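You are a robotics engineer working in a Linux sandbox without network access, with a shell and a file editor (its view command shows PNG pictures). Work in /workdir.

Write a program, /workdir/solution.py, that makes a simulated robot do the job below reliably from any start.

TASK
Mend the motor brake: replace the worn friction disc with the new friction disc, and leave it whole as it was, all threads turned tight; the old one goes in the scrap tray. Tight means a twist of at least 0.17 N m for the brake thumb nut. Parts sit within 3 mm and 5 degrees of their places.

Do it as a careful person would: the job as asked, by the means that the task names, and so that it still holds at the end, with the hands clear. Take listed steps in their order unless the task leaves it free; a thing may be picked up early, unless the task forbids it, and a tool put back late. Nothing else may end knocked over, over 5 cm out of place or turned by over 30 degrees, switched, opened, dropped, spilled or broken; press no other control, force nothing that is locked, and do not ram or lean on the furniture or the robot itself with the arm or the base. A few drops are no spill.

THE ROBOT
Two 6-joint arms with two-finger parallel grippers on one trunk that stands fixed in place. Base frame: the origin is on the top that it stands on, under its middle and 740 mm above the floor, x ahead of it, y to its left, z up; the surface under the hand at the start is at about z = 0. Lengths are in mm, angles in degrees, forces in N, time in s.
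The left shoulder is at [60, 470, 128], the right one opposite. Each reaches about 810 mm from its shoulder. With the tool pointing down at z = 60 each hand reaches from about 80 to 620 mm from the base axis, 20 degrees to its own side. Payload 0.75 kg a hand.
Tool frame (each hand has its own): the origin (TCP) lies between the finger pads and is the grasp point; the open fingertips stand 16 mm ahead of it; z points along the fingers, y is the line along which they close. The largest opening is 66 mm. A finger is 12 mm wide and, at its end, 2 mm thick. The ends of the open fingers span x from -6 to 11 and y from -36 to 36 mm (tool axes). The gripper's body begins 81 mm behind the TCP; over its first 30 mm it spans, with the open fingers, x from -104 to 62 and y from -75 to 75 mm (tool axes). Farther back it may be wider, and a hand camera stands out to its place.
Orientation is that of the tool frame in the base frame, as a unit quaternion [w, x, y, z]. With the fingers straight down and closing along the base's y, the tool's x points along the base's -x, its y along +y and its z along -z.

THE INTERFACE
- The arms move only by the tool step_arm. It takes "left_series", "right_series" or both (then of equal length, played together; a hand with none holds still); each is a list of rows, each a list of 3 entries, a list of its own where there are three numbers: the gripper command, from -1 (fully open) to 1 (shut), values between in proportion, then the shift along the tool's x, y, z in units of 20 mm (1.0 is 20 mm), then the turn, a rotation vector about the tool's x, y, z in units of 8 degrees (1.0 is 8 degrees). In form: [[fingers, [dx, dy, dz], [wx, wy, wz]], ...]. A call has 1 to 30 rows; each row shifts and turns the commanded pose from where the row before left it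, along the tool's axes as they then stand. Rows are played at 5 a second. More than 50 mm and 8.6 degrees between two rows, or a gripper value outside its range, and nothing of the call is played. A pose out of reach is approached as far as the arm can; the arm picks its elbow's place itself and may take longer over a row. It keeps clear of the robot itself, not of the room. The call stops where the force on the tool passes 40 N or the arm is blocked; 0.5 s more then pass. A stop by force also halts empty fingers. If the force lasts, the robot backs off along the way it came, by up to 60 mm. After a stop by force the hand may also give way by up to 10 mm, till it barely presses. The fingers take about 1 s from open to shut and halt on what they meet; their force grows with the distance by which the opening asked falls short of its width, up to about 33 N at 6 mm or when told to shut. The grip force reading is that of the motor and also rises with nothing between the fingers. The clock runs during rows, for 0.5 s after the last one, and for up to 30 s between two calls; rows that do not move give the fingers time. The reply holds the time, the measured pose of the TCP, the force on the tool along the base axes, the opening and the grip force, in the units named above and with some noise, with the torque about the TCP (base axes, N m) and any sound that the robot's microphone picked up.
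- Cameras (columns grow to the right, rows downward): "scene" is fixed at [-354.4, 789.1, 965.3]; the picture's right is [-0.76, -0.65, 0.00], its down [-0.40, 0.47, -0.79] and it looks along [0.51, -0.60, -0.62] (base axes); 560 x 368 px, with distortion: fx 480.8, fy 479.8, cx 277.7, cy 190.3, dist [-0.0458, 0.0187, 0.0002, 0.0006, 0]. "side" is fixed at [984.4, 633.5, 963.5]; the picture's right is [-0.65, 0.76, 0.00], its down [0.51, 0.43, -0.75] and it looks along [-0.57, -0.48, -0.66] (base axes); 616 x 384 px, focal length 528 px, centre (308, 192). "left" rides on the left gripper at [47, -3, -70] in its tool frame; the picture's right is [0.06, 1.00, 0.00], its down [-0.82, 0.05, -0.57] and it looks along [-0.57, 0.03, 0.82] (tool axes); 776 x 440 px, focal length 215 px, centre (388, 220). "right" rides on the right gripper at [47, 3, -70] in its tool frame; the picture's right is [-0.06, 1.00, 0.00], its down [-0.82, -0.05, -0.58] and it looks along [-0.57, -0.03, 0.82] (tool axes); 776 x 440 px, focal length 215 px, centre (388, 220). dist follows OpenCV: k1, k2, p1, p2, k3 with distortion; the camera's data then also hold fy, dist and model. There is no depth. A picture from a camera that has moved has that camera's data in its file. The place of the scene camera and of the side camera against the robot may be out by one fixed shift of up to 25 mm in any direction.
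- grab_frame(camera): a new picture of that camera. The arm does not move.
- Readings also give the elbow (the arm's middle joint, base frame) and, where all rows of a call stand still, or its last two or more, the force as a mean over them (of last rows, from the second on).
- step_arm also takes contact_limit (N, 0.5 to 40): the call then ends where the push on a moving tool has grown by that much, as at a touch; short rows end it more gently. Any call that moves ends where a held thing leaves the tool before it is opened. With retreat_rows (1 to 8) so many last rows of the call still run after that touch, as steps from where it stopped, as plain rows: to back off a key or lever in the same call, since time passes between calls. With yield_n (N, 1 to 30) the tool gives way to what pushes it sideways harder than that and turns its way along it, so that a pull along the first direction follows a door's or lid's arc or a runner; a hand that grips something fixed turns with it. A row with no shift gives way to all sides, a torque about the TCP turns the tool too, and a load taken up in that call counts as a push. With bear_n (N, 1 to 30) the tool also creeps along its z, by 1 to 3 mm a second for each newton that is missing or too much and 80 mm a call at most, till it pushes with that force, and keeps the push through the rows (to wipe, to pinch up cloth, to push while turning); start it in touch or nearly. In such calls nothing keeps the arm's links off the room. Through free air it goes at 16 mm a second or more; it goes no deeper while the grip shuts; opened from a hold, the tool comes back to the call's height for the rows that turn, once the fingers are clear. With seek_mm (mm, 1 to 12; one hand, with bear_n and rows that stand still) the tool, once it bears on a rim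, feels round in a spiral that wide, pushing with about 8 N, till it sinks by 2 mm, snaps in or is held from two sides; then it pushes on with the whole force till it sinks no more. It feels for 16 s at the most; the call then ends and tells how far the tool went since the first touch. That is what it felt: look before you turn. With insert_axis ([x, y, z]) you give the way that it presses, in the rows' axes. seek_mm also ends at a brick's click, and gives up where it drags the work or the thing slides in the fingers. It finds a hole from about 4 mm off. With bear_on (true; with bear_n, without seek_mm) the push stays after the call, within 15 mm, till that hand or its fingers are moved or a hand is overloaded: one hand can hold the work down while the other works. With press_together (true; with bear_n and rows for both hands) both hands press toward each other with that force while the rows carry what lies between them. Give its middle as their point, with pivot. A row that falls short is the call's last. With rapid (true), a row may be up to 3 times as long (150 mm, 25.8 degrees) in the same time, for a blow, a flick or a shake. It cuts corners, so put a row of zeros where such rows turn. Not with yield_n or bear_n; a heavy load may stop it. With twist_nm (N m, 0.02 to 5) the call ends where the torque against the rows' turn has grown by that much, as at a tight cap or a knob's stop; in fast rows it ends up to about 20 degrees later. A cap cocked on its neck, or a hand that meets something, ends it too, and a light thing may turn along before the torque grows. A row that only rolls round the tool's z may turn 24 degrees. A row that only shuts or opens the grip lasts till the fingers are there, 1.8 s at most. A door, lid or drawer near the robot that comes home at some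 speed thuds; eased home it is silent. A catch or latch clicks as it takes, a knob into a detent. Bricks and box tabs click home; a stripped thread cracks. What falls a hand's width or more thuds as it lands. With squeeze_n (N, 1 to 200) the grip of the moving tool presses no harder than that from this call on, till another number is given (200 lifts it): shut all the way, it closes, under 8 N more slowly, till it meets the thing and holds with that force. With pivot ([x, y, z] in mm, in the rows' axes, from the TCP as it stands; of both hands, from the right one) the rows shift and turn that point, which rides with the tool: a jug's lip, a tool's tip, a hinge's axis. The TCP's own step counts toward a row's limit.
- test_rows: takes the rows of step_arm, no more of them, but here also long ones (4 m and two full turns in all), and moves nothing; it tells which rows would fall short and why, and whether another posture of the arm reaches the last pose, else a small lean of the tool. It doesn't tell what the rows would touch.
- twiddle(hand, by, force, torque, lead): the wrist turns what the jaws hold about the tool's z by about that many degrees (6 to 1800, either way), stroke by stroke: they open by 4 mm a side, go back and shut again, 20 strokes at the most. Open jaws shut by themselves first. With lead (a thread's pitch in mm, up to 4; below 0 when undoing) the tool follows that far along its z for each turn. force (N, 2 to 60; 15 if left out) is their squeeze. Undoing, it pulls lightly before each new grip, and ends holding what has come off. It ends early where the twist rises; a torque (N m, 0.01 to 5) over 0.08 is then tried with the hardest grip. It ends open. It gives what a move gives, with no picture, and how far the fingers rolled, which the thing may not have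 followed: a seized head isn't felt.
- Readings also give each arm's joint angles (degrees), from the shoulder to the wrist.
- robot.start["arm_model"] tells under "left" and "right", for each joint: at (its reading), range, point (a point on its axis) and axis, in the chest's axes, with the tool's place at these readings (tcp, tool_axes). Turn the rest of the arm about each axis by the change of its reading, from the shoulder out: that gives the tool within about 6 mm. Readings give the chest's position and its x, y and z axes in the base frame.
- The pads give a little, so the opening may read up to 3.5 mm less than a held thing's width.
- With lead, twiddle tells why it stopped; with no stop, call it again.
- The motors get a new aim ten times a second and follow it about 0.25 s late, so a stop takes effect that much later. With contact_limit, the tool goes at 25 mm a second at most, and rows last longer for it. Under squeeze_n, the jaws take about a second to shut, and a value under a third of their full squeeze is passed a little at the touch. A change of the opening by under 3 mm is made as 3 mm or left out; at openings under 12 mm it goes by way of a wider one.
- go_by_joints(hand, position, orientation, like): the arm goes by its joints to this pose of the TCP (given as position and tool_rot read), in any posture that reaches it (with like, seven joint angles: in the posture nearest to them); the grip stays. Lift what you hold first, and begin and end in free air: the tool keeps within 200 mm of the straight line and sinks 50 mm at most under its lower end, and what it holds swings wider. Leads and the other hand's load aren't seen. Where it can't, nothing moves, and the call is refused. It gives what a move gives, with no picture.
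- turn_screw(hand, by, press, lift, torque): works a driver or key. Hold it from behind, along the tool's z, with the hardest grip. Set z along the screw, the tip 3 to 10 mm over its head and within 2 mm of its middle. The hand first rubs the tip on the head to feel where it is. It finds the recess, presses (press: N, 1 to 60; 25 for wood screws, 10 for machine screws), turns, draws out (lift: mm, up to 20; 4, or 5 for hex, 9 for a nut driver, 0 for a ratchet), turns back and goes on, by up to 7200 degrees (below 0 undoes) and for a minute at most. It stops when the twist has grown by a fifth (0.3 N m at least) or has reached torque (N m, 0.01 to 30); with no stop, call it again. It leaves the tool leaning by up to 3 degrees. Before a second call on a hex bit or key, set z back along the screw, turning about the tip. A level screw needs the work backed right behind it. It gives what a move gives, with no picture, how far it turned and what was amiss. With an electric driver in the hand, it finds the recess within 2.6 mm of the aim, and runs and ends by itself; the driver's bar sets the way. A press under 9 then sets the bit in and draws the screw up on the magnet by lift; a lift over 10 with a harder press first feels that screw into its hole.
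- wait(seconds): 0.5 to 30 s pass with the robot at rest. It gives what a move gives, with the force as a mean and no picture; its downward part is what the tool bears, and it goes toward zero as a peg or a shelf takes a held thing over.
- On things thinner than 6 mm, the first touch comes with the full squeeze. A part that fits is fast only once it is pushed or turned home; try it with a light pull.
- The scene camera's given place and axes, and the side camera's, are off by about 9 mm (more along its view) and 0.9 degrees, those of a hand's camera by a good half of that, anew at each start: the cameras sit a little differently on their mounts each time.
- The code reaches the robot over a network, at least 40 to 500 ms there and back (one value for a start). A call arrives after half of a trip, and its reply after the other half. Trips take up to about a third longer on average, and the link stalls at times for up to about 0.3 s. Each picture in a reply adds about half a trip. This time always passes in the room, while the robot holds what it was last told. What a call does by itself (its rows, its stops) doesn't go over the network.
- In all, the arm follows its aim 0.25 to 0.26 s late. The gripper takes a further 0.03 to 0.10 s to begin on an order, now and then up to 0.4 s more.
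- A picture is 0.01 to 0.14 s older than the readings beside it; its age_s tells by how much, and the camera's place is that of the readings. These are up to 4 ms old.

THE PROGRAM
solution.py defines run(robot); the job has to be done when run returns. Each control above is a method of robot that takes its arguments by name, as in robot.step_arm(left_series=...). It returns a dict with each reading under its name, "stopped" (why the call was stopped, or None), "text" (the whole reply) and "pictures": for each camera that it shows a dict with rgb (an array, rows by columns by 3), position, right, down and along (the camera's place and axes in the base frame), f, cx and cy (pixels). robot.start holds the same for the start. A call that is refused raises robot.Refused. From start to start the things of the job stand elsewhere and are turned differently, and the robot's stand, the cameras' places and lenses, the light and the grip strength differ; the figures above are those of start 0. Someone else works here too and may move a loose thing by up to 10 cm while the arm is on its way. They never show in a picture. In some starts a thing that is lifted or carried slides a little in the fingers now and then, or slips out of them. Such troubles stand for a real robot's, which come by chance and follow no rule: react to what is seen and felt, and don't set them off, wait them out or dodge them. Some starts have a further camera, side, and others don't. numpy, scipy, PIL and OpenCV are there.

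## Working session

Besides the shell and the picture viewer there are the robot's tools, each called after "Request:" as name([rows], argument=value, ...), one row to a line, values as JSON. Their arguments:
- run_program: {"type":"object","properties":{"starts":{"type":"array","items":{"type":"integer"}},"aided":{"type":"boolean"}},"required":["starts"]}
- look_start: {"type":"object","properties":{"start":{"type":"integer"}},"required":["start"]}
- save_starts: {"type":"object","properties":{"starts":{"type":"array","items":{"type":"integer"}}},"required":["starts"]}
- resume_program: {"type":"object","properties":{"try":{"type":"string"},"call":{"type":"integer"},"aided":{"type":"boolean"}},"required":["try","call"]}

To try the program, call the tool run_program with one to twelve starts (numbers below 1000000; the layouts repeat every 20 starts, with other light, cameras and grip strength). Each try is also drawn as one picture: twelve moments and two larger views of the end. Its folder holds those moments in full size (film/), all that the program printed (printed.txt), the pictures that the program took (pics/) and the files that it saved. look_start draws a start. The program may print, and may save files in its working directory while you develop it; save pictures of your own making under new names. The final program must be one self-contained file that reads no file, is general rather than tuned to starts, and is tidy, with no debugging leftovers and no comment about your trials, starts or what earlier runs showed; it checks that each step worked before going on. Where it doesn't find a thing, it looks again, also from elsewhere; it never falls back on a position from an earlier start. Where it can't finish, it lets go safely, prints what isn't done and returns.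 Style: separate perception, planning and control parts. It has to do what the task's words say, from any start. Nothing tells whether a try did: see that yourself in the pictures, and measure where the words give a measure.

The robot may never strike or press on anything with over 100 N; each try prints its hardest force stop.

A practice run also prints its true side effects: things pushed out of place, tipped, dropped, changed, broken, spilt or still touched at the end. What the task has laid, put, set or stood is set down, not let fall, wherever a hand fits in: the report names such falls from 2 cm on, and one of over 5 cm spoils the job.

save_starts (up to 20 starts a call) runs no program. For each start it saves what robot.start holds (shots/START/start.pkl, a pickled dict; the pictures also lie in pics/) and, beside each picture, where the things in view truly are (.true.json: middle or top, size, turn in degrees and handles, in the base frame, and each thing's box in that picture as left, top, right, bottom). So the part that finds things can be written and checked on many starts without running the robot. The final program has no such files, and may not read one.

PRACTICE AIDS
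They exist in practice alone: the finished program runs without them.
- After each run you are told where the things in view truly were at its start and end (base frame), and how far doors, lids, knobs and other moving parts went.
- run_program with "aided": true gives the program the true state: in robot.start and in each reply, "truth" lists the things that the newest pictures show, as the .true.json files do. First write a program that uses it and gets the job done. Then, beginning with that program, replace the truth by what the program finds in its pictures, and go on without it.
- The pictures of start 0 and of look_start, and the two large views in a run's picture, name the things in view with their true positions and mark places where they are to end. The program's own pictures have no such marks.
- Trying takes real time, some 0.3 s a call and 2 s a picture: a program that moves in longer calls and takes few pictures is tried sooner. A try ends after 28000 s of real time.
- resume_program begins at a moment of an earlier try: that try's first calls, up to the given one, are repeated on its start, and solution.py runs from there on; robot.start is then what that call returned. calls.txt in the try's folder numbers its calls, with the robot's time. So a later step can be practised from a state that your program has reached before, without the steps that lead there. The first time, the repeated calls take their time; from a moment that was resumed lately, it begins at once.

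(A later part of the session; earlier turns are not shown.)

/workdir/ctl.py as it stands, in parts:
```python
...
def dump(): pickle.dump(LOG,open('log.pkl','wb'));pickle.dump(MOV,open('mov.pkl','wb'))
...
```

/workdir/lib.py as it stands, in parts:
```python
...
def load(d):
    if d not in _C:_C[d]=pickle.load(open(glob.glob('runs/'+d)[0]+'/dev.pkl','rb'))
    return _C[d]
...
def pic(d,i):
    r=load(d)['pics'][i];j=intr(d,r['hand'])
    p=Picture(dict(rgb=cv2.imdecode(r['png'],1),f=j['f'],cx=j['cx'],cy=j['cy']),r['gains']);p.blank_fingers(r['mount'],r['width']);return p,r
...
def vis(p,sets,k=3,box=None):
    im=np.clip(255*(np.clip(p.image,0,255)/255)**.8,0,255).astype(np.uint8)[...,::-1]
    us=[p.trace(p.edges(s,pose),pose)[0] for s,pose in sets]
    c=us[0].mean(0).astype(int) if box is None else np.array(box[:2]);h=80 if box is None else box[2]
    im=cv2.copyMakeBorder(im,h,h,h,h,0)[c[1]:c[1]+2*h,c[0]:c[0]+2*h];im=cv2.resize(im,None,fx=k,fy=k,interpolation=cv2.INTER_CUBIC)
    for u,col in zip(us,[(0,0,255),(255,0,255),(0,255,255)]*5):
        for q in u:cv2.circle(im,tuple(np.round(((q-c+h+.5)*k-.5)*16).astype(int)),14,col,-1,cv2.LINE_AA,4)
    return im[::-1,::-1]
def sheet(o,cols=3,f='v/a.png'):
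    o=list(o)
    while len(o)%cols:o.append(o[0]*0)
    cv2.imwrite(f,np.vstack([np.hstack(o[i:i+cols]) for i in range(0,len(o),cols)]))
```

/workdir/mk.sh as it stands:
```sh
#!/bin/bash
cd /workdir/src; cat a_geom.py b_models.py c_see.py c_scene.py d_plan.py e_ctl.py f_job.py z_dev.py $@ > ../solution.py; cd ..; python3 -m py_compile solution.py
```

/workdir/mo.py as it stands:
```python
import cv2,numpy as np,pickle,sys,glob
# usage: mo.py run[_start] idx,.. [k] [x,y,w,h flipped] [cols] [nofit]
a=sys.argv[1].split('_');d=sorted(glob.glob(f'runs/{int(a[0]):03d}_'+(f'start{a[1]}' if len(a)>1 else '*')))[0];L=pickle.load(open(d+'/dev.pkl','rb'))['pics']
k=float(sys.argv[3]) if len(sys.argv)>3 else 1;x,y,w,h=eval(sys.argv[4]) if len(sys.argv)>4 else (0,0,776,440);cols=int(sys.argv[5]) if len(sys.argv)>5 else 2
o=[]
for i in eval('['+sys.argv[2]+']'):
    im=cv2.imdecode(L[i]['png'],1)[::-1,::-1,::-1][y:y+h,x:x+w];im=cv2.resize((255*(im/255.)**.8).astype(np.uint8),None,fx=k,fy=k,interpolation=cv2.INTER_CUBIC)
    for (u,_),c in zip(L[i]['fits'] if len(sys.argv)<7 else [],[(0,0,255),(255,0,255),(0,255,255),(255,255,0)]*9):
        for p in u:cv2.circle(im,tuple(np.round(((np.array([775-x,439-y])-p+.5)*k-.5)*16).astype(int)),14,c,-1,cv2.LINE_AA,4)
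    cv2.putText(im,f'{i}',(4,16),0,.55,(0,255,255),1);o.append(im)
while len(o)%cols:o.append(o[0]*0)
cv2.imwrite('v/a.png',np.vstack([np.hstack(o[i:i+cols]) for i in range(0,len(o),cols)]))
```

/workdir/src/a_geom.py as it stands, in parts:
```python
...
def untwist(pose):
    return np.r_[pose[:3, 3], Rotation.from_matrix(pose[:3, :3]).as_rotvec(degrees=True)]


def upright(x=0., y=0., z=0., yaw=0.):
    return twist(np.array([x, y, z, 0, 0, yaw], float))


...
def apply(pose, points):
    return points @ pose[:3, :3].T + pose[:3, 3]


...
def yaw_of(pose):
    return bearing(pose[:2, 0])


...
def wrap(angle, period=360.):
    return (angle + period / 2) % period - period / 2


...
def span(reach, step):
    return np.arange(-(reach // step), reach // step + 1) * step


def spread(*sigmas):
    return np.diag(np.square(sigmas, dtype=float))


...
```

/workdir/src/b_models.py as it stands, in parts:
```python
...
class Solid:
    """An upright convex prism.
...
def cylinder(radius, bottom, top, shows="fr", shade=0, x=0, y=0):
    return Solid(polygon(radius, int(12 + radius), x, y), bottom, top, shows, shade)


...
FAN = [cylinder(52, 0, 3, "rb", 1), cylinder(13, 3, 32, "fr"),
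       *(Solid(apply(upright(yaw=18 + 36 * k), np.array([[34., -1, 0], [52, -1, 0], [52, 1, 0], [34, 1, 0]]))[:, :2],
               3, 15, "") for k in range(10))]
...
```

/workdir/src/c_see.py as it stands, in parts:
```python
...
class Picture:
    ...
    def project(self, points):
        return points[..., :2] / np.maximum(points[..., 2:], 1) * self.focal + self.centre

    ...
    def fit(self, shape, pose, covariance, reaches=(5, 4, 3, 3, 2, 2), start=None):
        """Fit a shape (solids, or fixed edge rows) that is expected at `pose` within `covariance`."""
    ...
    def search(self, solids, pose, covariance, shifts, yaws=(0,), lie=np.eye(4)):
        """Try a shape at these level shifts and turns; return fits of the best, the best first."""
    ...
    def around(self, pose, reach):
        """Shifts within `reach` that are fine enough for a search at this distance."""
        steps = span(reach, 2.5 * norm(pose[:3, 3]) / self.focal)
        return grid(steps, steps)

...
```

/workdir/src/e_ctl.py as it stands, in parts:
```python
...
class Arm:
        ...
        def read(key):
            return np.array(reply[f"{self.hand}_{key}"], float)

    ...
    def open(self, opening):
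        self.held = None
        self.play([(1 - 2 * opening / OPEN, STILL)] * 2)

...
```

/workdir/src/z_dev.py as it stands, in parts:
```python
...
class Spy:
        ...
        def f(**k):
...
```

Request:
resume_program(try="019_start108", call=540, aided=true)

```text
start 108: the program ran to its end; ended at 1102 s after 28 calls; force stops 0; side effects: none; picture: runs/020_start108/film.png
truly, at the start (base frame, mm): new friction disc middle [294.0, 153.0, 17.0], turned -75.0 degrees; brake armature middle [295.0, -50.0, 71.0], turned -90.0 degrees; brake magnet middle [295.0, -50.0, 89.0], turned -90.0 degrees; brake thumb nut middle [295.0, -9.0, 109.0], turned -90.0 degrees; brake thumb nut middle [295.0, -91.0, 109.0], turned -90.0 degrees; white brake fan middle [295.0, -50.0, 138.0], turned -90.0 degrees; worn friction disc middle [295.0, -50.0, 63.0], turned -90.0 degrees; scrap top [295.0, -300.0, 5.0], turned -90.0 degrees; scrap tray middle [295.0, -300.0, 18.0], turned -90.0 degrees; brake leaflet middle [590.0, 70.0, 133.0], turned -74.0 degrees
truly, at the end (base frame, mm): new friction disc middle [295.0, -50.0, 63.0], turned -90.0 degrees; brake armature middle [295.0, -51.0, 71.0], turned -90.0 degrees; brake magnet middle [295.0, -50.0, 89.0], turned -90.0 degrees; brake thumb nut middle [295.0, -9.0, 115.0], turned -115.0 degrees; brake thumb nut middle [295.0, -91.0, 109.0], turned -125.0 degrees; white brake fan middle [457.0, -193.0, 16.0], turned -145.0 degrees; worn friction disc middle [296.0, -293.0, 10.0], turned -144.0 degrees; scrap top [295.0, -300.0, 5.0], turned -90.0 degrees; brake leaflet middle [590.0, 70.0, 133.0], turned -74.0 degrees; scrap tray middle [295.0, -300.0, 18.0], turned -90.0 degrees
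```

```bash
cd /workdir && cut -c1-200 runs/020_start108/notes.txt | grep -v "  match" | sed 's/  */ /g'; python3 -c "
from lib import *
for r in load('020_start108')['pics']:print(r['joints'])"
```

```text
542|1053 pic 0 right [ 188.03 -237.95 94.4 ]
542|1053 match left thumb nut 0.97 0 [ 183.74 -248.99 -1.87 0. 0. -29.09]
544|1055 pic 1 right [ 186.12 -246.05 42.62]
544|1055 match left thumb nut 0.97 0 [ 182.6 -248.64 -0.55 0. 0. -29.11]
546|1059 settle [-0.78 -2.07 -0.45 -0.07 -0.01 -0.02]
547|1061 go [ 0.06 -0.04 0.11 -0.05 -0.09 0.02] way [ 0 0 1 -1 1 0] asked [-0.04 0. 0.12 -0.06 0.37 0.02] miss [ 0.02 -0.39 0.7 0.01 -0.2 -0.07] True
547|1061 settle [-0.31 -0.27 -0.23 0.38 -0.26 0.08]
548|1062 go [ 0.02 0.04 0.2 0.4 0.06 -0.2 ] way [ 1 0 1 -1 -1 0] asked [ 0.06 0. 1.13 -0.05 -2.19 0.02] miss [ 0.02 -0.35 0.69 -0.02 -0.24 -0.07] False
549|1064 grip left thumb nut 22.60
552|1073 pic 2 right [295.69 -8.19 152.43]
552|1073 held left thumb nut 0.97 [ 0.84 0.02 -0.91 -0.23 0.11 0. ]
552|1073 look right 0.86 [-0.55 -0.05 -0.9 -0.31 -0.01 -0.07] off [ 1.81 0.36 0.04 -5.7 0.95 4.72] [293.14 -56.01 -0.83]
554|1074 pic 3 right [294.75 -11.3 142.07]
554|1074 held left thumb nut 1.00 [ 0.22 -0.08 -0.35 0.19 0.11 -0. ]
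554|1074 look right 0.81 [ 0.38 -0.08 0.06 -0.03 0.03 -0.02] off [ 1.77 0.42 -0.08 -5.69 1.05 4.69] [293.08 -56.06 -0.84]
555|1077 go [ 0.14 -0.49 0.78 -0.06 -0.4 -0.12] way [ 1 -1 1 1 -1 1] asked [ 0.07 -0.56 1.92 0.1 -1.58 0.14] miss [-0.01 -0.46 0.75 -0.08 -0.2 0.09] True
555|1077 align 12.00 [-1.67 -0.92 0.25 0.07 -0.1 0.26] [ 7.9 14. 3. ]
556|1078 go [ 0.11 -0.06 0.25 -0.03 -0.23 0.09] way [ 1 -1 1 -1 -1 -1] asked [ 0.14 -0.49 0.78 -0.06 -0.4 -0.12] miss [ 0.09 -0.76 1.14 -0.11 -0.46 0.01] True
556|1078 align 12.00 [-0.84 0.27 -0.76 0.02 -0.05 0.02] [ 2.7 3.8 -2.3]
557|1080 go [-0.05 0. 0.24 -0.02 -0.21 -0.1 ] way [ 1 0 1 0 -1 1] asked [ 0.11 -0. 0.14 -0.03 -0.11 0.09] miss [ 0.16 -0.79 1.17 -0.13 -0.6 0.07] True
557|1080 align 12.00 [ 0.35 -0.36 -1.26 0.03 -0.04 0.06] [-4.6 -8.8 -5.8]
558|1081 go [ 0.01 0.01 0.28 -0.06 -0.19 -0.02] way [-1 0 1 0 -1 -1] asked [-0.05 -0. 0.24 -0.02 -0.21 -0.1 ] miss [ 0.13 -0.76 1.16 -0.13 -0.73 -0.01] True
558|1081 align 12.00 [-0.03 -0.42 -1.53 -0.05 -0.05 0.02] [-5.2 -8.1 -5.9]
559|1083 press 0.00 9.00 [-0.06 0.8 12.07 -0.44 0.29 -0.02] [ -8.6 -15.1 -1. ]
560|1085 press 0.00 9.00 [-0.08 0.88 12.09 -0.48 0.3 0.03] [ -6.6 -12.7 5.1]
561|1090 press 1.20 9.00 [-0.08 1.1 11.72 -0.84 0.46 -0.15] [-0.9 -1.7 11.4]
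562|1094 press 2.40 9.00 [-0.46 1.58 5.98 -1.43 0.68 -0.74] [-7. -9.4 -0.1]
563|1096 seated [-0.64 1.82 5.88 -1.71 0.5 -0.62] [-0.7 -3.3 15.5]
568|1102 pic 4 right [293.38 -6.11 161.84]
568|1102 look right 0.85 [ 0.53 -0.22 0.22 0.03 0.05 0.02] off [ 1.68 0.44 -0.15 -5.62 1.1 4.59] [293.46 -55.87 -0.8 ]
568|1102 on brake left thumb nut 5.50 0.95 1.00 [-0.35 0.06 6.25 -0.06 -0.2 -0. ]
568|1102 on brake left thumb nut 9.50 0.95 1.00 [-0.39 -0.12 6.74 -0.01 -0.25 -0. ]
568|1102 on brake left thumb nut 13.50 0.92 1.00 [-0.41 -0.26 7.17 0.03 -0.26 0. ]
568|1102 check left thumb nut 6.25
[ 59.37 -11.55 128.96   5.66  61.45  -4.28]
[ 59.    -6.78 135.87   5.46  49.69  -4.38]
[ 61.16  33.35  54.97   5.84  89.74 -31.19]
[ 61.08  32.26  58.65   5.76  86.79 -31.14]
[ 61.68  33.56  52.66   5.34  91.64 -29.76]
```

```bash
cd /workdir && python3 res.py 019_start108 540 "a=j.arms[1];note('before',a.joints,a.aim,a.force);a.sync();note('after',a.joints,a.aim,a.force);;arm=j.fetch(s.nuts[0],s.brake@s.nuts[0].seat);;j.put_on(arm)" && ./mk.sh x_res.py
```

```text
refit right thumb nut
```

Request:
resume_program(try="019_start108", call=540, aided=true)

```text
start 108: the program ran to its end; ended at 1095 s after 26 calls; force stops 0; side effects: none; picture: runs/021_start108/film.png
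truly, at the start (base frame, mm): new friction disc middle [294.0, 153.0, 17.0], turned -75.0 degrees; brake armature middle [295.0, -50.0, 71.0], turned -90.0 degrees; brake magnet middle [295.0, -50.0, 89.0], turned -90.0 degrees; brake thumb nut middle [295.0, -9.0, 109.0], turned -90.0 degrees; brake thumb nut middle [295.0, -91.0, 109.0], turned -90.0 degrees; white brake fan middle [295.0, -50.0, 138.0], turned -90.0 degrees; worn friction disc middle [295.0, -50.0, 63.0], turned -90.0 degrees; scrap top [295.0, -300.0, 5.0], turned -90.0 degrees; scrap tray middle [295.0, -300.0, 18.0], turned -90.0 degrees; brake leaflet middle [590.0, 70.0, 133.0], turned -74.0 degrees
truly, at the end (base frame, mm): new friction disc middle [295.0, -50.0, 63.0], turned -90.0 degrees; brake armature middle [295.0, -51.0, 71.0], turned -90.0 degrees; brake magnet middle [295.0, -50.0, 89.0], turned -90.0 degrees; brake thumb nut middle [295.0, -9.0, 115.0], turned -115.0 degrees; brake thumb nut middle [295.0, -91.0, 109.0], turned -125.0 degrees; white brake fan middle [457.0, -193.0, 16.0], turned -145.0 degrees; worn friction disc middle [296.0, -293.0, 10.0], turned -144.0 degrees; scrap top [295.0, -300.0, 5.0], turned -90.0 degrees; brake leaflet middle [590.0, 70.0, 133.0], turned -74.0 degrees; scrap tray middle [295.0, -300.0, 18.0], turned -90.0 degrees
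```

```bash
cd /workdir && cut -c1-200 runs/021_start108/notes.txt | grep -v "  match" | sed 's/  */ /g'
```

```text
540|0 before [ 56.54 17.52 82.07 5.32 78.98 -50.76] [ 56.56 14.33 82.8 5.41 78.87 -50.79] [ 1.7 4.4 -3.1]
541|1050 after [ 56.5 17.48 82.09 5.29 78.89 -50.7 ] [ 56.54 16.3 81.65 5.32 78.98 -50.76] [2.8 4.3 0.4]
543|1054 pic 0 right [ 186.11 -241.06 93.79]
543|1054 match left thumb nut 0.95 0 [ 183.62 -248.85 -1.58 0. 0. -29.21]
545|1056 pic 1 right [ 184.25 -248.32 42.21]
545|1056 match left thumb nut 0.97 0 [ 182.71 -248.74 -0.71 0. 0. -29.11]
547|1060 settle [ 0.78 0.61 -0.33 -0.08 -0.1 0.17]
548|1062 go [-0.08 -0.04 0.2 0.43 -0.27 -0.52] way [ 0 1 -1 -1 1 0] asked [ 0.01 0.88 0.12 -0.18 -0.98 -0.03] miss [ 0.03 0.14 -0.01 0. -0.06 0. ] False
549|1063 grip left thumb nut 22.60
552|1072 pic 2 right [294.26 -12.11 154.4 ]
552|1072 held left thumb nut 0.97 [ 0.54 -0.1 -0.69 0.09 0.04 0. ]
552|1072 look right 0.83 [-0.05 -0.13 -0.67 -0.21 -0.14 -0.07] off [ 1.79 0.27 0.16 -5.76 0.78 4.69] [293.76 -55.67 -0.78]
554|1074 pic 3 right [292.12 -15.07 139. ]
554|1074 held left thumb nut 0.97 [ 0.1 0.07 -0.06 -0.18 0.17 -0. ]
554|1074 look right 0.81 [ 0.06 -0.04 -0.04 0.01 0.05 -0.01] off [ 1.76 0.27 0.15 -5.71 0.79 4.67] [293.76 -55.67 -0.78]
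555|1076 go [ 0. 0.08 -0.95 -0.03 0.43 0.16] way [-1 0 1 -1 -1 -1] asked [-0.09 0. 0.29 -0.05 -1.01 -0.04] miss [-0.03 -0.09 0.27 0. -0.08 0.05] True
555|1076 align 12.00 [ 1. 1.8 4.22 0.17 -0.12 -0.16] [ 0.5 0.4 -3.1]
556|1077 go [-0.01 0.03 0.51 0.09 -0.38 -0.25] way [ 0 0 -1 0 1 1] asked [ 0. 0. -0.8 -0.03 0.27 0.16] miss [-0.03 -0.08 -0.35 -0.02 0.19 0.14] False
556|1077 align 12.00 [-0.47 -0.36 -2.99 -0.4 0.3 0.24] [ 5. 10.2 3. ]
557|1079 go [ 0.01 0.04 -0.08 -0.12 -0.01 -0.23] way [ 0 0 1 1 -1 -1] asked [-0.01 0. 0.57 0.09 -0.44 -0.25] miss [-0.03 -0.07 -0.32 -0.01 0.18 0.13] True
557|1079 align 12.00 [ 0.43 0.14 0.08 -0.34 0.04 0.24] [-0.3 -1. -3.4]
558|1081 press 0.00 9.00 [-0.09 -0.11 11.24 0.02 0.11 -0.18] [-5. -7.9 3.2]
559|1082 press 0.00 9.00 [-0.27 -0.3 10.95 -0.07 0.14 -0.05] [-6.4 -7.9 5.4]
560|1087 press 1.20 9.00 [-0.85 -0.45 6.17 -0.92 0.37 -0.23] [-10.4 -17.2 -2.2]
561|1089 seated [-0.92 -0.3 6.06 -0.95 0.39 -0.22] [ -7.4 -11.3 8.5]
566|1095 pic 4 right [294.12 -11.73 161.6 ]
566|1095 look right 0.86 [ 0.27 -0.25 0.41 0.02 0.04 0.01] off [ 1.7 0.25 0.12 -5.66 0.85 4.61] [293.78 -55.68 -0.77]
566|1095 on brake left thumb nut 5.50 0.97 1.00 [-0.33 0.02 4.94 -0.08 -0.12 0. ]
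566|1095 on brake left thumb nut 9.50 0.97 1.00 [-0.32 -0.11 5.25 -0.05 -0.11 -0. ]
566|1095 on brake left thumb nut 13.50 0.97 1.00 [-0.33 -0.26 5.61 -0.01 -0.12 -0. ]
566|1095 check left thumb nut 4.94
```

```bash
cd /workdir && python3 - <<'EOF'
from lib import *
for d in ['019_start108','019_start113','019_start115','019_start109']:
    D=load(d);print(d)
    for c,(tag,st) in D['marks'].items():
        print('  ',c,tag.ljust(28),*[a['missing'] for a in st['arms']])
EOF
grep -n "settle\|MARK\|align" runs/019_start108/notes.txt | sed 's/  */ /g' | cut -c1-70 | awk -F'[:|]' '{if($2!=p+1)print; p=$2}' | head -90
```

```text
019_start108
   13 survey                       [-0.12  0.02 -0.3  -0.14  0.29 -0.29] [-0.05  0.1  -0.19 -0.04  0.01 -0.05]
   37 set_aside fan                [-0.12  0.02 -0.3  -0.14  0.29 -0.29] [-0.01  0.01 -0.01 -0.01  0.01 -0.  ]
   127 set_aside left thumb nut     [-0.12  0.02 -0.3  -0.14  0.29 -0.29] [ 0.01 -0.02  0.06  0.03 -0.02 -0.01]
   226 set_aside right thumb nut    [-0.12  0.02 -0.3  -0.14  0.29 -0.29] [ 0.02  0.    0.03  0.01 -0.01  0.03]
   252 set_aside magnet             [-0.12  0.02 -0.3  -0.14  0.29 -0.29] [-0.    0.03  0.03 -0.   -0.01  0.  ]
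   278 set_aside armature           [-0.12  0.02 -0.3  -0.14  0.29 -0.29] [ 0.01 -0.04  0.05 -0.04  0.    0.02]
   300 scrap worn disc              [-0.12  0.02 -0.3  -0.14  0.29 -0.29] [-0.02 -0.07  0.05 -0.02  0.05 -0.  ]
   328 refit new disc               [ 0.    0.03  0.04  0.02 -0.02  0.04] [-0.1  -0.25 -0.21 -0.06  0.27  0.02]
   364 refit armature               [-0.47  0.55 -0.61 -0.01  0.29 -0.62] [-0.03  0.01  0.3   0.02 -0.04 -0.02]
   411 refit magnet                 [-0.47  0.55 -0.61 -0.01  0.29 -0.62] [-0.01 -0.03  0.22 -0.01 -0.1  -0.02]
   540 refit right thumb nut        [-0.47  0.55 -0.61 -0.01  0.29 -0.62] [ 0.03 -0.19  0.61  0.09 -0.33  0.02]
   597 trouble                      [-0.47  0.55 -0.61 -0.01  0.29 -0.62] [-0.09 -0.52  1.2   0.22 -0.67 -0.26]
   723 refit left thumb nut         [0. 0. 0. 0. 0. 0.] [ 0.03 -0.02 -0.12  0.01 -0.02  0.09]
   750 refit fan                    [0. 0. 0. 0. 0. 0.] [ 0.03  0.04 -0.06 -0.09  0.02  0.04]
   751 stand_clear                  [0. 0. 0. 0. 0. 0.] [ 0.17 -0.25  0.12 -0.05 -0.14  0.25]
019_start113
   13 survey                       [ 0.05 -0.09 -0.1  -0.03  0.2  -0.08] [-0.   -0.31  0.15  0.11  0.09  0.01]
   37 set_aside fan                [ 0.05 -0.09 -0.1  -0.03  0.2  -0.08] [-0.01 -0.01  0.03  0.02 -0.01 -0.01]
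   130 set_aside left thumb nut     [-0.01  0.02  0.   -0.01 -0.01  0.  ] [-0.28 -0.19  0.01  0.12  0.02 -0.19]
   228 set_aside right thumb nut    [-0.14 -0.02 -0.12 -0.15  0.23 -0.23] [-0.05 -0.04  0.08  0.03 -0.03 -0.06]
   251 set_aside magnet             [-0.14 -0.02 -0.12 -0.15  0.23 -0.23] [-0.07  0.   -0.01  0.01  0.04 -0.08]
   274 set_aside armature           [-0.14 -0.02 -0.12 -0.15  0.23 -0.23] [-0.03 -0.07  0.06  0.01  0.02 -0.06]
   295 scrap worn disc              [-0.14 -0.02 -0.12 -0.15  0.23 -0.23] [-0.    0.06 -0.01  0.01 -0.01  0.01]
   328 refit new disc               [ 0.03  0.03 -0.2  -0.02  0.18  0.04] [-0.3   0.09 -0.18  0.18  0.02 -0.19]
   367 refit armature               [ 0.26 -0.28  0.13 -0.02  0.08  0.24] [-0.08  0.05 -0.19  0.09  0.23 -0.  ]
   405 refit magnet                 [ 0.26 -0.28  0.13 -0.02  0.08  0.24] [-0.    0.01 -0.02 -0.    0.    0.02]
   533 refit right thumb nut        [ 0.26 -0.28  0.13 -0.02  0.08  0.24] [-0.06  0.12 -0.06  0.13  0.04 -0.11]
   657 refit left thumb nut         [ 0.01  0.05 -0.12  0.04  0.17  0.04] [-0.03 -0.1  -0.23  0.24  0.19  0.02]
   690 refit fan                    [ 0.17  0.   -0.33  0.1   0.31  0.14] [-0.01 -0.   -0.06  0.05  0.07 -0.01]
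   691 stand_clear                  [ 0.17  0.   -0.33  0.1   0.31  0.14] [-0.59 -0.19 -0.06  0.21  0.16 -0.56]
019_start115
   13 survey                       [ 0.09 -0.1  -0.1  -0.11  0.19  0.03] [-0.07 -0.21  0.27 -0.08 -0.22  0.01]
   33 set_aside fan                [-0.03  0.03 -0.    0.03 -0.02 -0.05] [-0.07 -0.21  0.27 -0.08 -0.22  0.01]
   120 set_aside left thumb nut     [-0.02 -0.    0.02  0.    0.02 -0.03] [-0.07 -0.21  0.27 -0.08 -0.22  0.01]
   208 set_aside right thumb nut    [-0.26 -0.17  0.1  -0.09 -0.05 -0.38] [-0.01  0.03  0.   -0.01  0.   -0.04]
   229 set_aside magnet             [-0.01 -0.02  0.07  0.01 -0.01 -0.02] [ 0.07  0.07 -0.31  0.08  0.16  0.1 ]
   251 set_aside armature           [-0.05  0.01  0.07 -0.   -0.04 -0.05] [ 0.07  0.07 -0.31  0.08  0.16  0.1 ]
   276 scrap worn disc              [-0.2  -0.22  0.16  0.01 -0.12 -0.3 ] [-0.02  0.08 -0.03  0.03  0.   -0.02]
   312 refit new disc               [ 0.01  0.01  0.39  0.08 -0.11 -0.04] [ 0.06 -0.01 -0.05 -0.03  0.04  0.05]
   347 refit armature               [ 0.04  0.07  0.37  0.07 -0.05  0.  ] [ 0.06 -0.01 -0.05 -0.03  0.04  0.05]
   379 refit magnet                 [ 0.01  0.01  0.24  0.01 -0.09 -0.05] [ 0.06 -0.01 -0.05 -0.03  0.04  0.05]
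   494 refit right thumb nut        [ 0.11 -0.25 -0.03  0.1   0.29 -0.09] [-0.02  0.04 -0.01 -0.01  0.08 -0.09]
   628 refit left thumb nut         [ 0.09 -0.06  0.25 -0.07 -0.02  0.01] [-0.2  -0.1   0.14  0.02  0.08 -0.24]
   658 refit fan                    [ 0.02 -0.04  0.1  -0.02 -0.05  0.01] [-0.2  -0.1   0.14  0.02  0.08 -0.24]
   659 stand_clear                  [-0.01 -0.38  0.16 -0.11  0.21 -0.13] [-0.2  -0.1   0.14  0.02  0.08 -0.24]
019_start109
   13 survey                       [ 0.05 -0.04  0.08 -0.1  -0.06  0.04] [ 0.02 -0.2   0.21  0.1  -0.28 -0.1 ]
   34 set_aside fan                [ 0.01  0.    0.01  0.   -0.01  0.01] [ 0.02 -0.2   0.21  0.1  -0.28 -0.1 ]
   121 set_aside left thumb nut     [-0.02  0.03  0.01  0.01 -0.01 -0.03] [ 0.02 -0.2   0.21  0.1  -0.28 -0.1 ]
   213 set_aside right thumb nut    [-0.09  0.02 -0.12  0.13  0.03 -0.2 ] [-0.01  0.02 -0.02  0.02  0.05 -0.04]
   234 set_aside magnet             [ 0.    0.05 -0.01 -0.    0.01 -0.02] [-0.25  0.15 -0.2  -0.03  0.15 -0.35]
   256 set_aside armature           [ 0.    0.    0.04 -0.01  0.   -0.01] [-0.25  0.15 -0.2  -0.03  0.15 -0.35]
   279 scrap worn disc              [ 0.17  0.05 -0.24 -0.05  0.15  0.11] [-0.04  0.04 -0.06  0.05  0.05 -0.09]
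   310 refit new disc               [-0.    0.02 -0.08  0.1   0.02  0.01] [-0.16  0.2  -0.36  0.04  0.11 -0.06]
   342 refit armature               [-0.    0.16 -0.15  0.09  0.1  -0.01] [-0.16  0.2  -0.36  0.04  0.11 -0.06]
   370 refit magnet                 [ 0.    0.08 -0.11 -0.01  0.1   0.01] [-0.16  0.2  -0.36  0.04  0.11 -0.06]
   484 refit right thumb nut        [ 0.06  0.3  -0.45  0.03  0.28 -0.04] [-0.05  0.12 -0.21 -0.02  0.11 -0.04]
   611 refit left thumb nut         [-0.06  0.12 -0.33  0.01  0.18 -0.16] [-0.01 -0.02 -0.09 -0.04 -0.06 -0.11]
   637 refit fan                    [-0.05  0.06 -0.27  0.03  0.2  -0.07] [-0.01 -0.02 -0.09 -0.04 -0.06 -0.11]
   638 stand_clear                  [-0.05  0.22 -0.37 -0.    0.21 -0.15] [-0.01 -0.02 -0.09 -0.04 -0.06 -0.11]
14:13|25 MARK survey cpu 4
20:20|37 settle [-0.31 0.52 1.76 0.25 0.16 -0.04]
40:37|66 MARK set_aside fan cpu 5
46:45|82 settle [ 0.21 -0.2 0.71 0.17 -0.26 -0.25]
51:54|103 settle [-0.25 0.59 -2.04 0.4 -0.08 0.04]
57:64|126 settle [-0.71 -0.42 -1.43 0.08 -0.01 0.19]
63:74|149 settle [-0.63 -0.13 -2.88 0.09 -0. 0.07]
72:87|176 settle [-0.44 -0.16 -0.51 -0.03 0.07 0.04]
77:96|199 settle [-0.04 0.27 -0.01 -0.03 -0.09 0.09]
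80:101|209 settle [-0.77 -0.07 0.3 -0.04 0.37 -0.24]
89:114|238 settle [-0.34 0.26 0.94 -0.12 0.14 0.12]
104:127|260 MARK set_aside left thumb nut cpu 7
110:135|277 settle [-0.4 0.68 -0.77 -0.13 -0.03 -0.16]
117:146|302 settle [-0.37 -0.85 -1.07 -0.5 0.19 -0.03]
126:159|329 settle [-1.43 -0.91 -1.78 -0.46 0.49 0.17]
133:170|354 settle [ 0.12 0.25 -0.26 -0.13 0.28 -0.2 ]
138:179|375 settle [ 1.26 0.22 0.62 -0.3 -0.17 -0. ]
144:189|399 settle [-0.27 -0.75 -1.23 -0.49 0.24 0.18]
151:198|415 settle [-0.89 0.51 -0.17 -0.44 0.36 -0.21]
157:208|439 settle [-0.51 0.84 0.05 0.11 -0.27 0.2 ]
178:226|468 MARK set_aside right thumb nut cpu 9
184:234|483 settle [-0.61 0.81 -0.81 0.16 0.2 -0.13]
201:252|515 MARK set_aside magnet cpu 10
207:260|529 settle [-0.65 0.03 -0.32 0.07 -0.08 -0.16]
226:278|562 MARK set_aside armature cpu 11
231:284|573 settle [-1.97 -0.15 -0.62 0.01 0.18 -0.09]
247:300|602 MARK scrap worn disc cpu 12
256:307|615 settle [ 0.01 -0.31 -0.75 0.06 0.1 0.08]
264:315|629 align 82.00 [-1.34 -0.32 -3.82 0.43 0.4 0.03] [-5.8 11.4 -
270:320|638 align 10.00 [ 0.26 0.42 -0.05 0.06 0.05 0.12] [ 0.4 -1.8 -
280:328|650 MARK refit new disc cpu 13
291:335|664 settle [ 0.49 -0.53 -1.88 -0.06 0.28 0.06]
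299:344|682 align 47.00 [ 0.21 -0.46 -0.66 -0.53 0.08 -0.14] [-4.2 -5.
309:353|696 align 9.00 [ 0.05 -0.95 -1.2 -0.23 0.12 -0.07] [ 3.5 4.6 -
322:364|711 MARK refit armature cpu 15
333:370|723 settle [-1.37 -0.81 0.65 -0.07 -0.07 0.24]
344:381|743 align 64.00 [ 0.11 -1.66 1.04 -0.01 -0.2 -0.04] [ 0.8 2.3 
357:393|760 align 38.00 [-0.64 -0.24 -1.52 0.04 -0.31 -0.03] [-3.8 -5.
376:411|788 MARK refit magnet cpu 16
391:417|799 settle [-0.98 -2.31 -0.78 -0.09 0.02 0.03]
401:427|815 align 12.00 [-2.03 -2.01 -3.2 -0.34 0.41 -0.14] [0.7 1. 0.
418:444|840 settle [-1.42 -2.97 -0.5 -0.3 -0.09 -0.08]
427:457|870 settle [-1.05 0.67 0.46 0.22 0.12 0.02]
433:467|896 settle [0.3 0.21 0.27 0.11 0.2 0.02]
438:476|920 settle [ 0.61 -1.17 -1.27 -0.53 0.03 -0.08]
447:489|950 settle [-0.23 0.13 -0.56 -0.44 0.43 -0.06]
452:498|975 settle [ 0.17 -0.2 -0.62 -0.2 0.18 0.14]
454:509|993 settle [ 0.32 0.06 -0.54 -0.25 -0.14 0.06]
459:518|1018 settle [ 0.16 -0.11 -0.92 -0.16 0.14 0.04]
461:529|1034 settle [-1.02 -0.22 -0.65 -0.24 0.32 -0.29]
474:540|1049 MARK refit right thumb nut cpu 19
488:546|1060 settle [-0.28 -1.19 -0.27 -0.05 -0.08 -0.14]
497:555|1076 align 12.00 [-1.79 -1.97 1.92 0.22 -0.18 0.11] [ 0.9 1.7 
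509:566|1093 align 12.00 [-1.17 -3.96 1.3 -0.13 0. -0.2 ] [ 8. 14.2 2.
520:576|1108 align 12.00 [-1.06 -1.35 -3.27 -0.04 0.23 -0.07] [ -6.6 -
533:588|1130 align 12.00 [-0.42 -2.92 1.4 0.14 0.09 0.28] [4.3 6.9 0. 
544:597|1148 MARK trouble cpu 21
551:608|1161 align 12.00 [-1.21 -0.46 -3.47 0.39 -0.05 -0.22] [ 0.1 2.
569:626|1188 settle [-1.1 1.47 2.54 0.54 0.02 0.15]
578:639|1218 settle [-0.24 -0.43 -1.66 -0.2 0.07 0.19]
587:652|1249 settle [ 0.45 -0.13 -0.1 -0.33 0.05 -0.09]
592:661|1273 settle [ 0.11 0.59 0.53 -0.35 0.09 0.02]
601:674|1303 settle [ 1.45 0.38 0.87 0.02 -0.15 -0.18]
610:687|1334 settle [-0.4 0.92 0.17 -0.15 0.08 -0.34]
616:702|1358 settle [ 0.9 0.43 -0.43 -0.27 0.12 0.03]
622:712|1385 settle [-0.18 -0.7 -0.86 -0.17 0.22 0.01]
633:723|1399 MARK refit left thumb nut cpu 23
643:729|1409 settle [ 0.81 -0.06 0. -0.03 -0.15 -0.06]
651:737|1423 align 18.00 [ 0.57 -0.07 2.1 -0.3 -0.06 0. ] [-0.3 0.2 -2
666:750|1443 MARK refit fan cpu 24
```

```bash
cd /workdir && python3 - <<'EOF'
from lib import *
for d in [x[5:] for x in sorted(glob.glob('runs/018_*')+glob.glob('runs/019_*'))]:
    L=load(d)['pics'];last={}
    for r in L:
        for t in r['truth'] or []:
            if 'centre' in t:last[t['name']]=(t['centre'],t['yaw'],t['tilt'])
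    print(d,*[last[n] for n in('white brake fan','brake magnet','brake armature','new friction disc')],open('runs/'+d+'/notes.txt').read().count('heard: snap'))
EOF
```

```text
018_start102 ([245.0, 0.0, 138.0], -89.0, 0) ([245.0, 0.0, 89.0], -90.0, 0) ([245.0, 0.0, 71.0], -91.0, 0) ([245.0, 0.0, 63.0], -89.0, 0) 1
018_start106 ([295.0, -50.0, 138.0], -91.0, 0) ([295.0, -50.0, 89.0], -90.0, 0) ([295.0, -50.0, 71.0], -90.0, 0) ([295.0, -50.0, 63.0], -91.0, 0) 1
018_start107 ([195.0, 100.0, 138.0], -90.0, 0) ([195.0, 99.0, 89.0], -90.0, 0) ([195.0, 99.0, 71.0], -90.0, 0) ([195.0, 100.0, 63.0], -90.0, 0) 1
018_start108 ([458.0, -194.0, 16.0], -146.0, 0) ([295.0, -50.0, 89.0], -90.0, 0) ([295.0, -50.0, 71.0], -91.0, 0) ([295.0, -50.0, 63.0], -90.0, 0) 0
018_start110 ([295.0, -50.0, 138.0], -90.0, 0) ([295.0, -50.0, 89.0], -90.0, 0) ([295.0, -50.0, 71.0], -90.0, 0) ([295.0, -50.0, 63.0], -150.0, 0) 1
018_start112 ([245.0, 50.0, 138.0], -90.0, 0) ([245.0, 49.0, 89.0], -90.0, 0) ([245.0, 50.0, 71.0], -90.0, 0) ([245.0, 50.0, 63.0], -90.0, 0) 1
018_start116 ([362.0, 411.0, 16.0], -12.0, 0) ([295.0, 100.0, 89.0], -90.0, 0) ([295.0, 100.0, 71.0], -90.0, 0) ([292.0, 308.0, 17.0], -74.0, 0) 0
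018_start119 ([195.0, 0.0, 138.0], -90.0, 0) ([195.0, 0.0, 89.0], -91.0, 0) ([195.0, 0.0, 71.0], -91.0, 0) ([195.0, 0.0, 63.0], -90.0, 0) 1
019_start103 ([295.0, 0.0, 138.0], -92.0, 0) ([295.0, 0.0, 89.0], -90.0, 0) ([295.0, 0.0, 71.0], -90.0, 0) ([295.0, 0.0, 63.0], -90.0, 0) 1
019_start104 ([295.0, 0.0, 138.0], -88.0, 0) ([295.0, 0.0, 89.0], -90.0, 0) ([295.0, 0.0, 71.0], -90.0, 0) ([295.0, 0.0, 63.0], -90.0, 0) 1
019_start108 ([295.0, -50.0, 138.0], -105.0, 0) ([295.0, -50.0, 89.0], -90.0, 0) ([295.0, -51.0, 71.0], -90.0, 0) ([295.0, -50.0, 63.0], -90.0, 0) 1
019_start109 ([295.0, 0.0, 138.0], -93.0, 0) ([295.0, 1.0, 89.0], -90.0, 0) ([295.0, 1.0, 71.0], -90.0, 0) ([295.0, 0.0, 63.0], -90.0, 0) 1
019_start111 ([186.0, 296.0, 16.0], -54.0, 0) ([294.0, 0.0, 89.0], -90.0, 0) ([295.0, 0.0, 71.0], -90.0, 0) ([295.0, 0.0, 63.0], -150.0, 0) 0
019_start113 ([295.0, 0.0, 138.0], -87.0, 0) ([296.0, 0.0, 89.0], -90.0, 0) ([295.0, 0.0, 71.0], -91.0, 0) ([295.0, 0.0, 63.0], -90.0, 0) 1
019_start114 ([295.0, -50.0, 138.0], -90.0, 0) ([296.0, -50.0, 89.0], -90.0, 0) ([295.0, -50.0, 71.0], -90.0, 0) ([295.0, -50.0, 63.0], -90.0, 0) 1
019_start115 ([295.0, 0.0, 138.0], -91.0, 0) ([295.0, -1.0, 89.0], -90.0, 0) ([295.0, 0.0, 71.0], -90.0, 0) ([295.0, 0.0, 63.0], -90.0, 0) 1
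019_start116 ([295.0, 100.0, 138.0], -91.0, 0) ([295.0, 100.0, 89.0], -90.0, 0) ([295.0, 100.0, 71.0], -90.0, 0) ([295.0, 100.0, 63.0], -151.0, 0) 1
019_start117 ([245.0, 50.0, 138.0], -90.0, 0) ([246.0, 49.0, 89.0], -90.0, 0) ([245.0, 50.0, 71.0], -90.0, 0) ([245.0, 50.0, 63.0], -90.0, 0) 1
019_start118 ([245.0, 50.0, 138.0], -90.0, 0) ([245.0, 50.0, 89.0], -90.0, 0) ([245.0, 50.0, 71.0], -90.0, 0) ([245.0, 50.0, 63.0], -90.0, 0) 1
019_start127 ([195.0, 100.0, 138.0], -75.0, 0) ([195.0, 100.0, 89.0], -90.0, 0) ([195.0, 99.0, 71.0], -90.0, 0) ([195.0, 100.0, 63.0], -90.0, 0) 1
```

```bash
cd /workdir && grep -n -B1 "match fan\|held fan\|on brake fan 0" runs/019_start108/notes.txt | grep pic | cut -c1-80; python3 mo.py 19_108 4,5,6,7 1 0,0,776,440 2
```

```text
27-26|46 pic 8 right [296.5  -53.22 187.59]
34-37|66 pic 9 right [ 459.51 -197.08   79.81]
634-725|1403 pic 74 right [ 458.8  -197.63   99.22]
637-727|1405 pic 75 right [ 455.87 -197.9    58.57]
645-734|1419 pic 76 right [294.55 -54.22 187.91]
648-736|1421 pic 77 right [294.44 -51.7  180.56]
```

View /workdir/v/a.png

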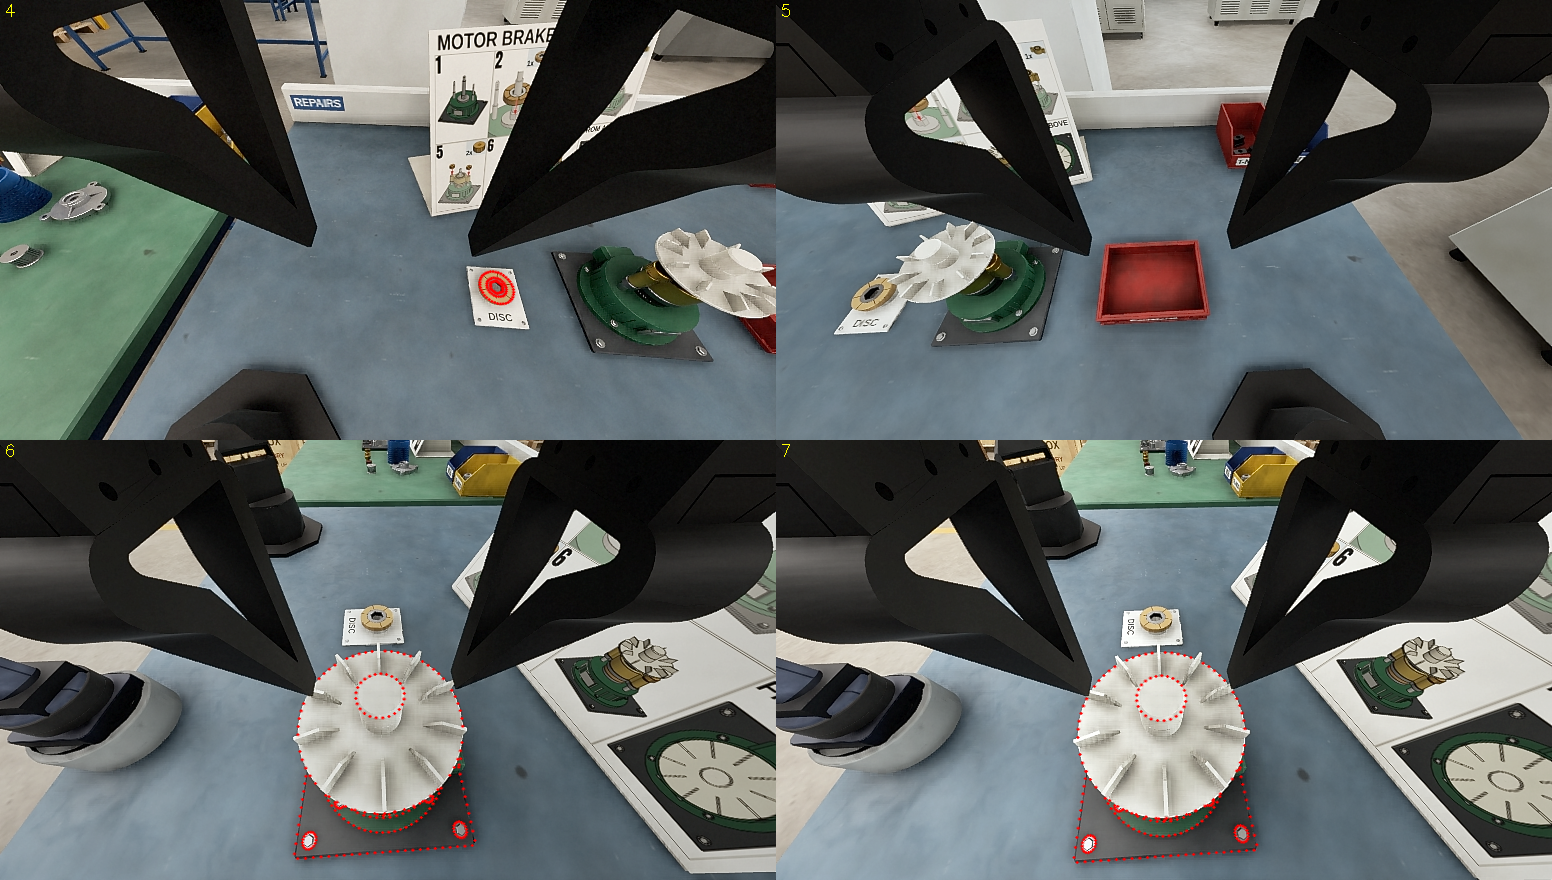

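```bash
cd /workdir && cat > t_fan.py <<'EOF'
from lib import *
import sys
def fan(r0=34,r1=52,top=15,w=1,shows='fr',n=3):
    return [cylinder(52,0,3,"rb",1),cylinder(13,3,32,"fr"),*(Solid(apply(upright(yaw=18+36*k),np.array([[r0,-w,0],[r1,-w,0],[r1,w,0],[r0,w,0.]]))[:,:2],3,top,shows,1,n) for k in range(10))]
def cases():
    out=[]
    for d in [x[5:] for x in sorted(glob.glob('runs/01[89]_*'))]:
        L=load(d)['pics'];idx=None
        for l in open('runs/'+d+'/notes.txt'):
            w=l.split()
            if len(w)>2 and w[1]=='pic':idx=int(w[2]);r=L[idx]
            elif len(w)>4 and w[1:3]==['match','fan'] and not l.split(' ',1)[1].startswith(' ') and '[' in l and float(w[3])>.56:
                v=np.array(re.findall(r'\[(.*?)\]',l)[0].split(),float);T=[t for t in r['truth'] if 'fan' in t['name']]
                if T:out.append((d,idx,'table',inv(r['tool']@r['mount'])@upright(*v[:3],T[0]['yaw']+90)))
            elif len(w)>3 and w[1:3]==['held','fan']:
                T=[t for t in r['truth'] if 'fan' in t['name']];f=r['tool']@r['mount']@r['fits'][0][1]
                if T:out.append((d,idx,'held',r['fits'][0][1]@upright(yaw=T[0]['yaw']+90-yaw_of(f))))
    return out
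if __name__=='__main__':
    C=cases();pickle.dump(C,open('v/fans.pkl','wb'));print(len(C))
    o=[]
    for d,i,k,pose in C[:60:10]:
        p,r=pic(d,i);o.append(vis(p,[(fan(),pose)],2,None if 0 else (*p.project(pose[:3,3]).astype(int),130)))
    sheet(o,3)
EOF
python3 t_fan.py
```

```text
108
```

View /workdir/v/a.png

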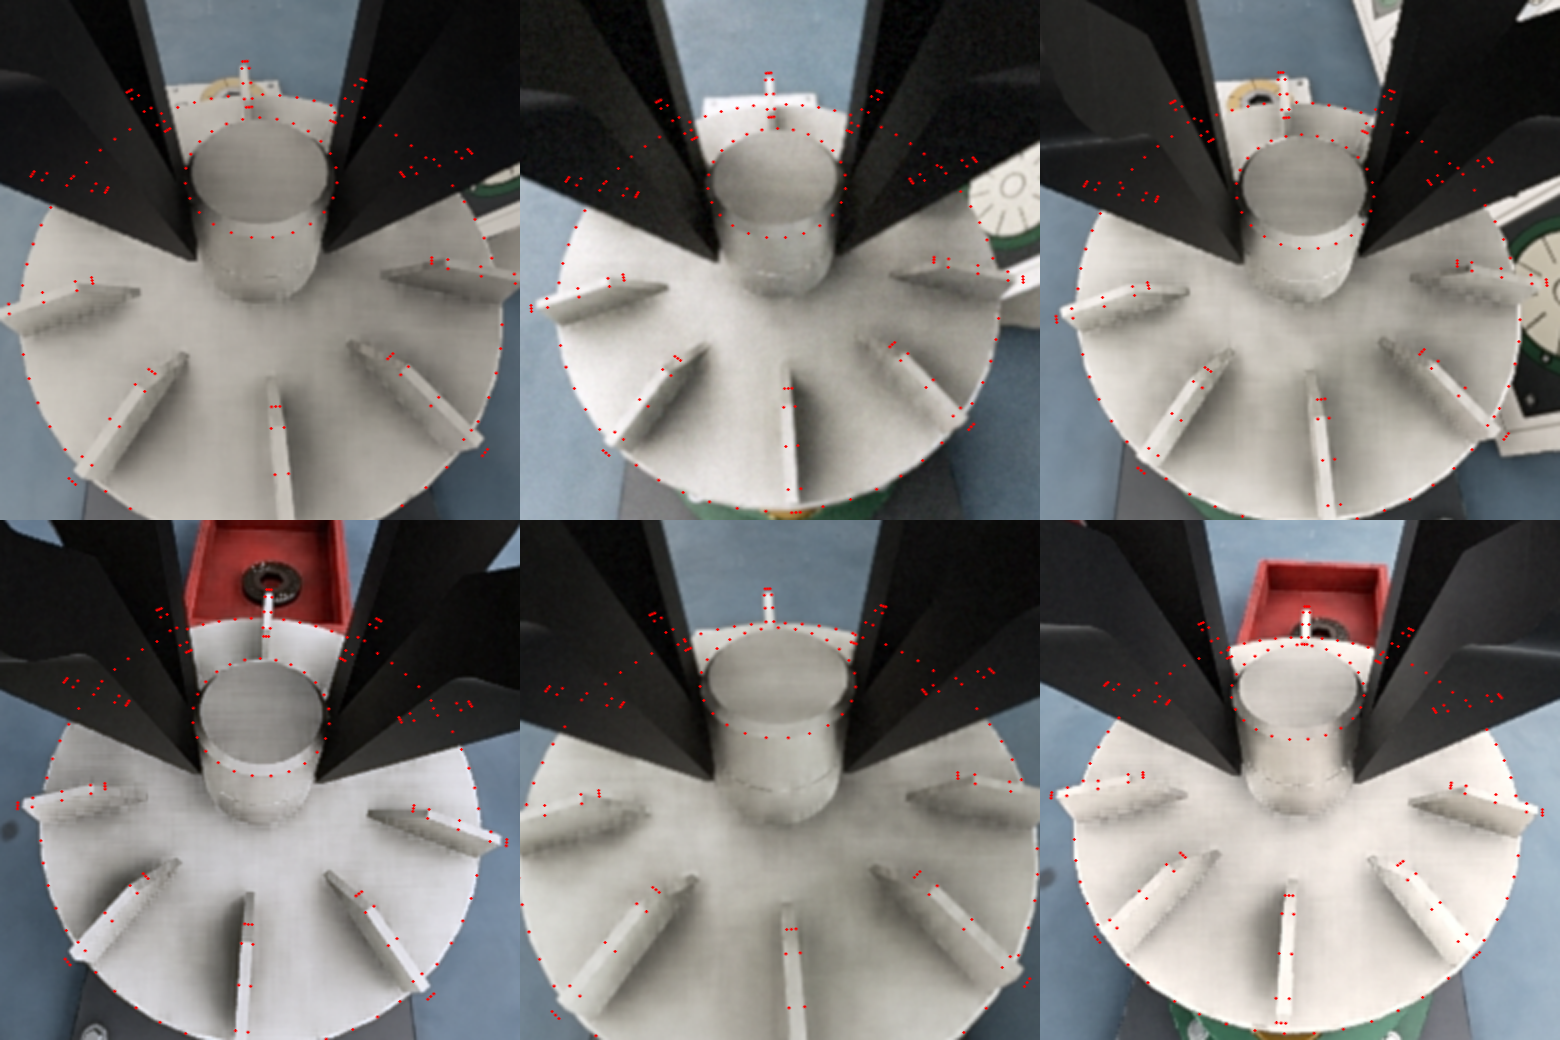

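```bash
cd /workdir && cat > t_fan2.py <<'EOF'
from t_fan import *
C=[(pic(d,i)[0],k,pose) for d,i,k,pose in pickle.load(open('v/fans.pkl','rb'))]
rng=np.random.default_rng(0)
def test(tag,S,yaws=span(30,10)):
    out={'table':[],'held':[]}
    for p,k,pose in C:
        if k=='table':
            st=pose@upright(*rng.uniform(-3,3,2),0,rng.uniform(-18,18));f=p.search(S,st,spread(6,6,4,.6,.6,8),p.around(st,8),yaws)[0]
        else:f=p.fit(S,pose@upright(yaw=rng.uniform(-3,3)),spread(2,2,3,1.5,1.5,3),(9,7,5,4,3,2,2))
        e=untwist(inv(pose)@f.pose);out[k].append([norm(e[:2]),e[2],abs(wrap(e[5],36)),f.quality])
    print(tag.ljust(22),*[f'| {k} {np.mean(v,0)} max yaw {np.max(v,0)[2]:.1f} min q {np.min(v,0)[3]:.2f}' for k,v in out.items()],flush=True)
if sys.argv[1]=='a':
    test('old',FAN);test('15 52',fan());test('14 51',fan(35,51,14,1,'fr',2))
else:
    test('14 51 3',fan(35,51,14,1,'fr',3));test('14 51 1',fan(35,51,14,1,'fr',1));test('13.5 51.5 1',fan(35,51.5,13.5,.9,'fr',1))
EOF
python3 t_fan2.py a > v/l1.txt & python3 t_fan2.py b; wait; cat v/l1.txt
```

```text
14 51 3                | table [0.04 0.51 1.03 0.8 ] max yaw 11.0 min q 0.43 | held [0.1  0.59 0.48 0.71] max yaw 1.4 min q 0.62
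14 51 1                | table [0.03 0.25 0.5  0.87] max yaw 1.1 min q 0.77 | held [0.06 0.24 0.5  0.71] max yaw 1.4 min q 0.57
13.5 51.5 1            | table [0.06 0.17 0.51 0.85] max yaw 1.2 min q 0.73 | held [0.08 0.19 0.54 0.67] max yaw 1.4 min q 0.51
old                    | table [ 0.03 -0.02  2.67  0.91] max yaw 17.4 min q 0.83 | held [ 0.04 -0.02  1.56  0.83] max yaw 3.0 min q 0.63
15 52                  | table [ 0.05 -0.18  0.95  0.71] max yaw 12.5 min q 0.40 | held [0.06 0.01 0.49 0.63] max yaw 1.4 min q 0.52
14 51                  | table [0.04 0.41 1.33 0.81] max yaw 15.8 min q 0.53 | held [0.1  0.48 0.48 0.71] max yaw 1.4 min q 0.62
```

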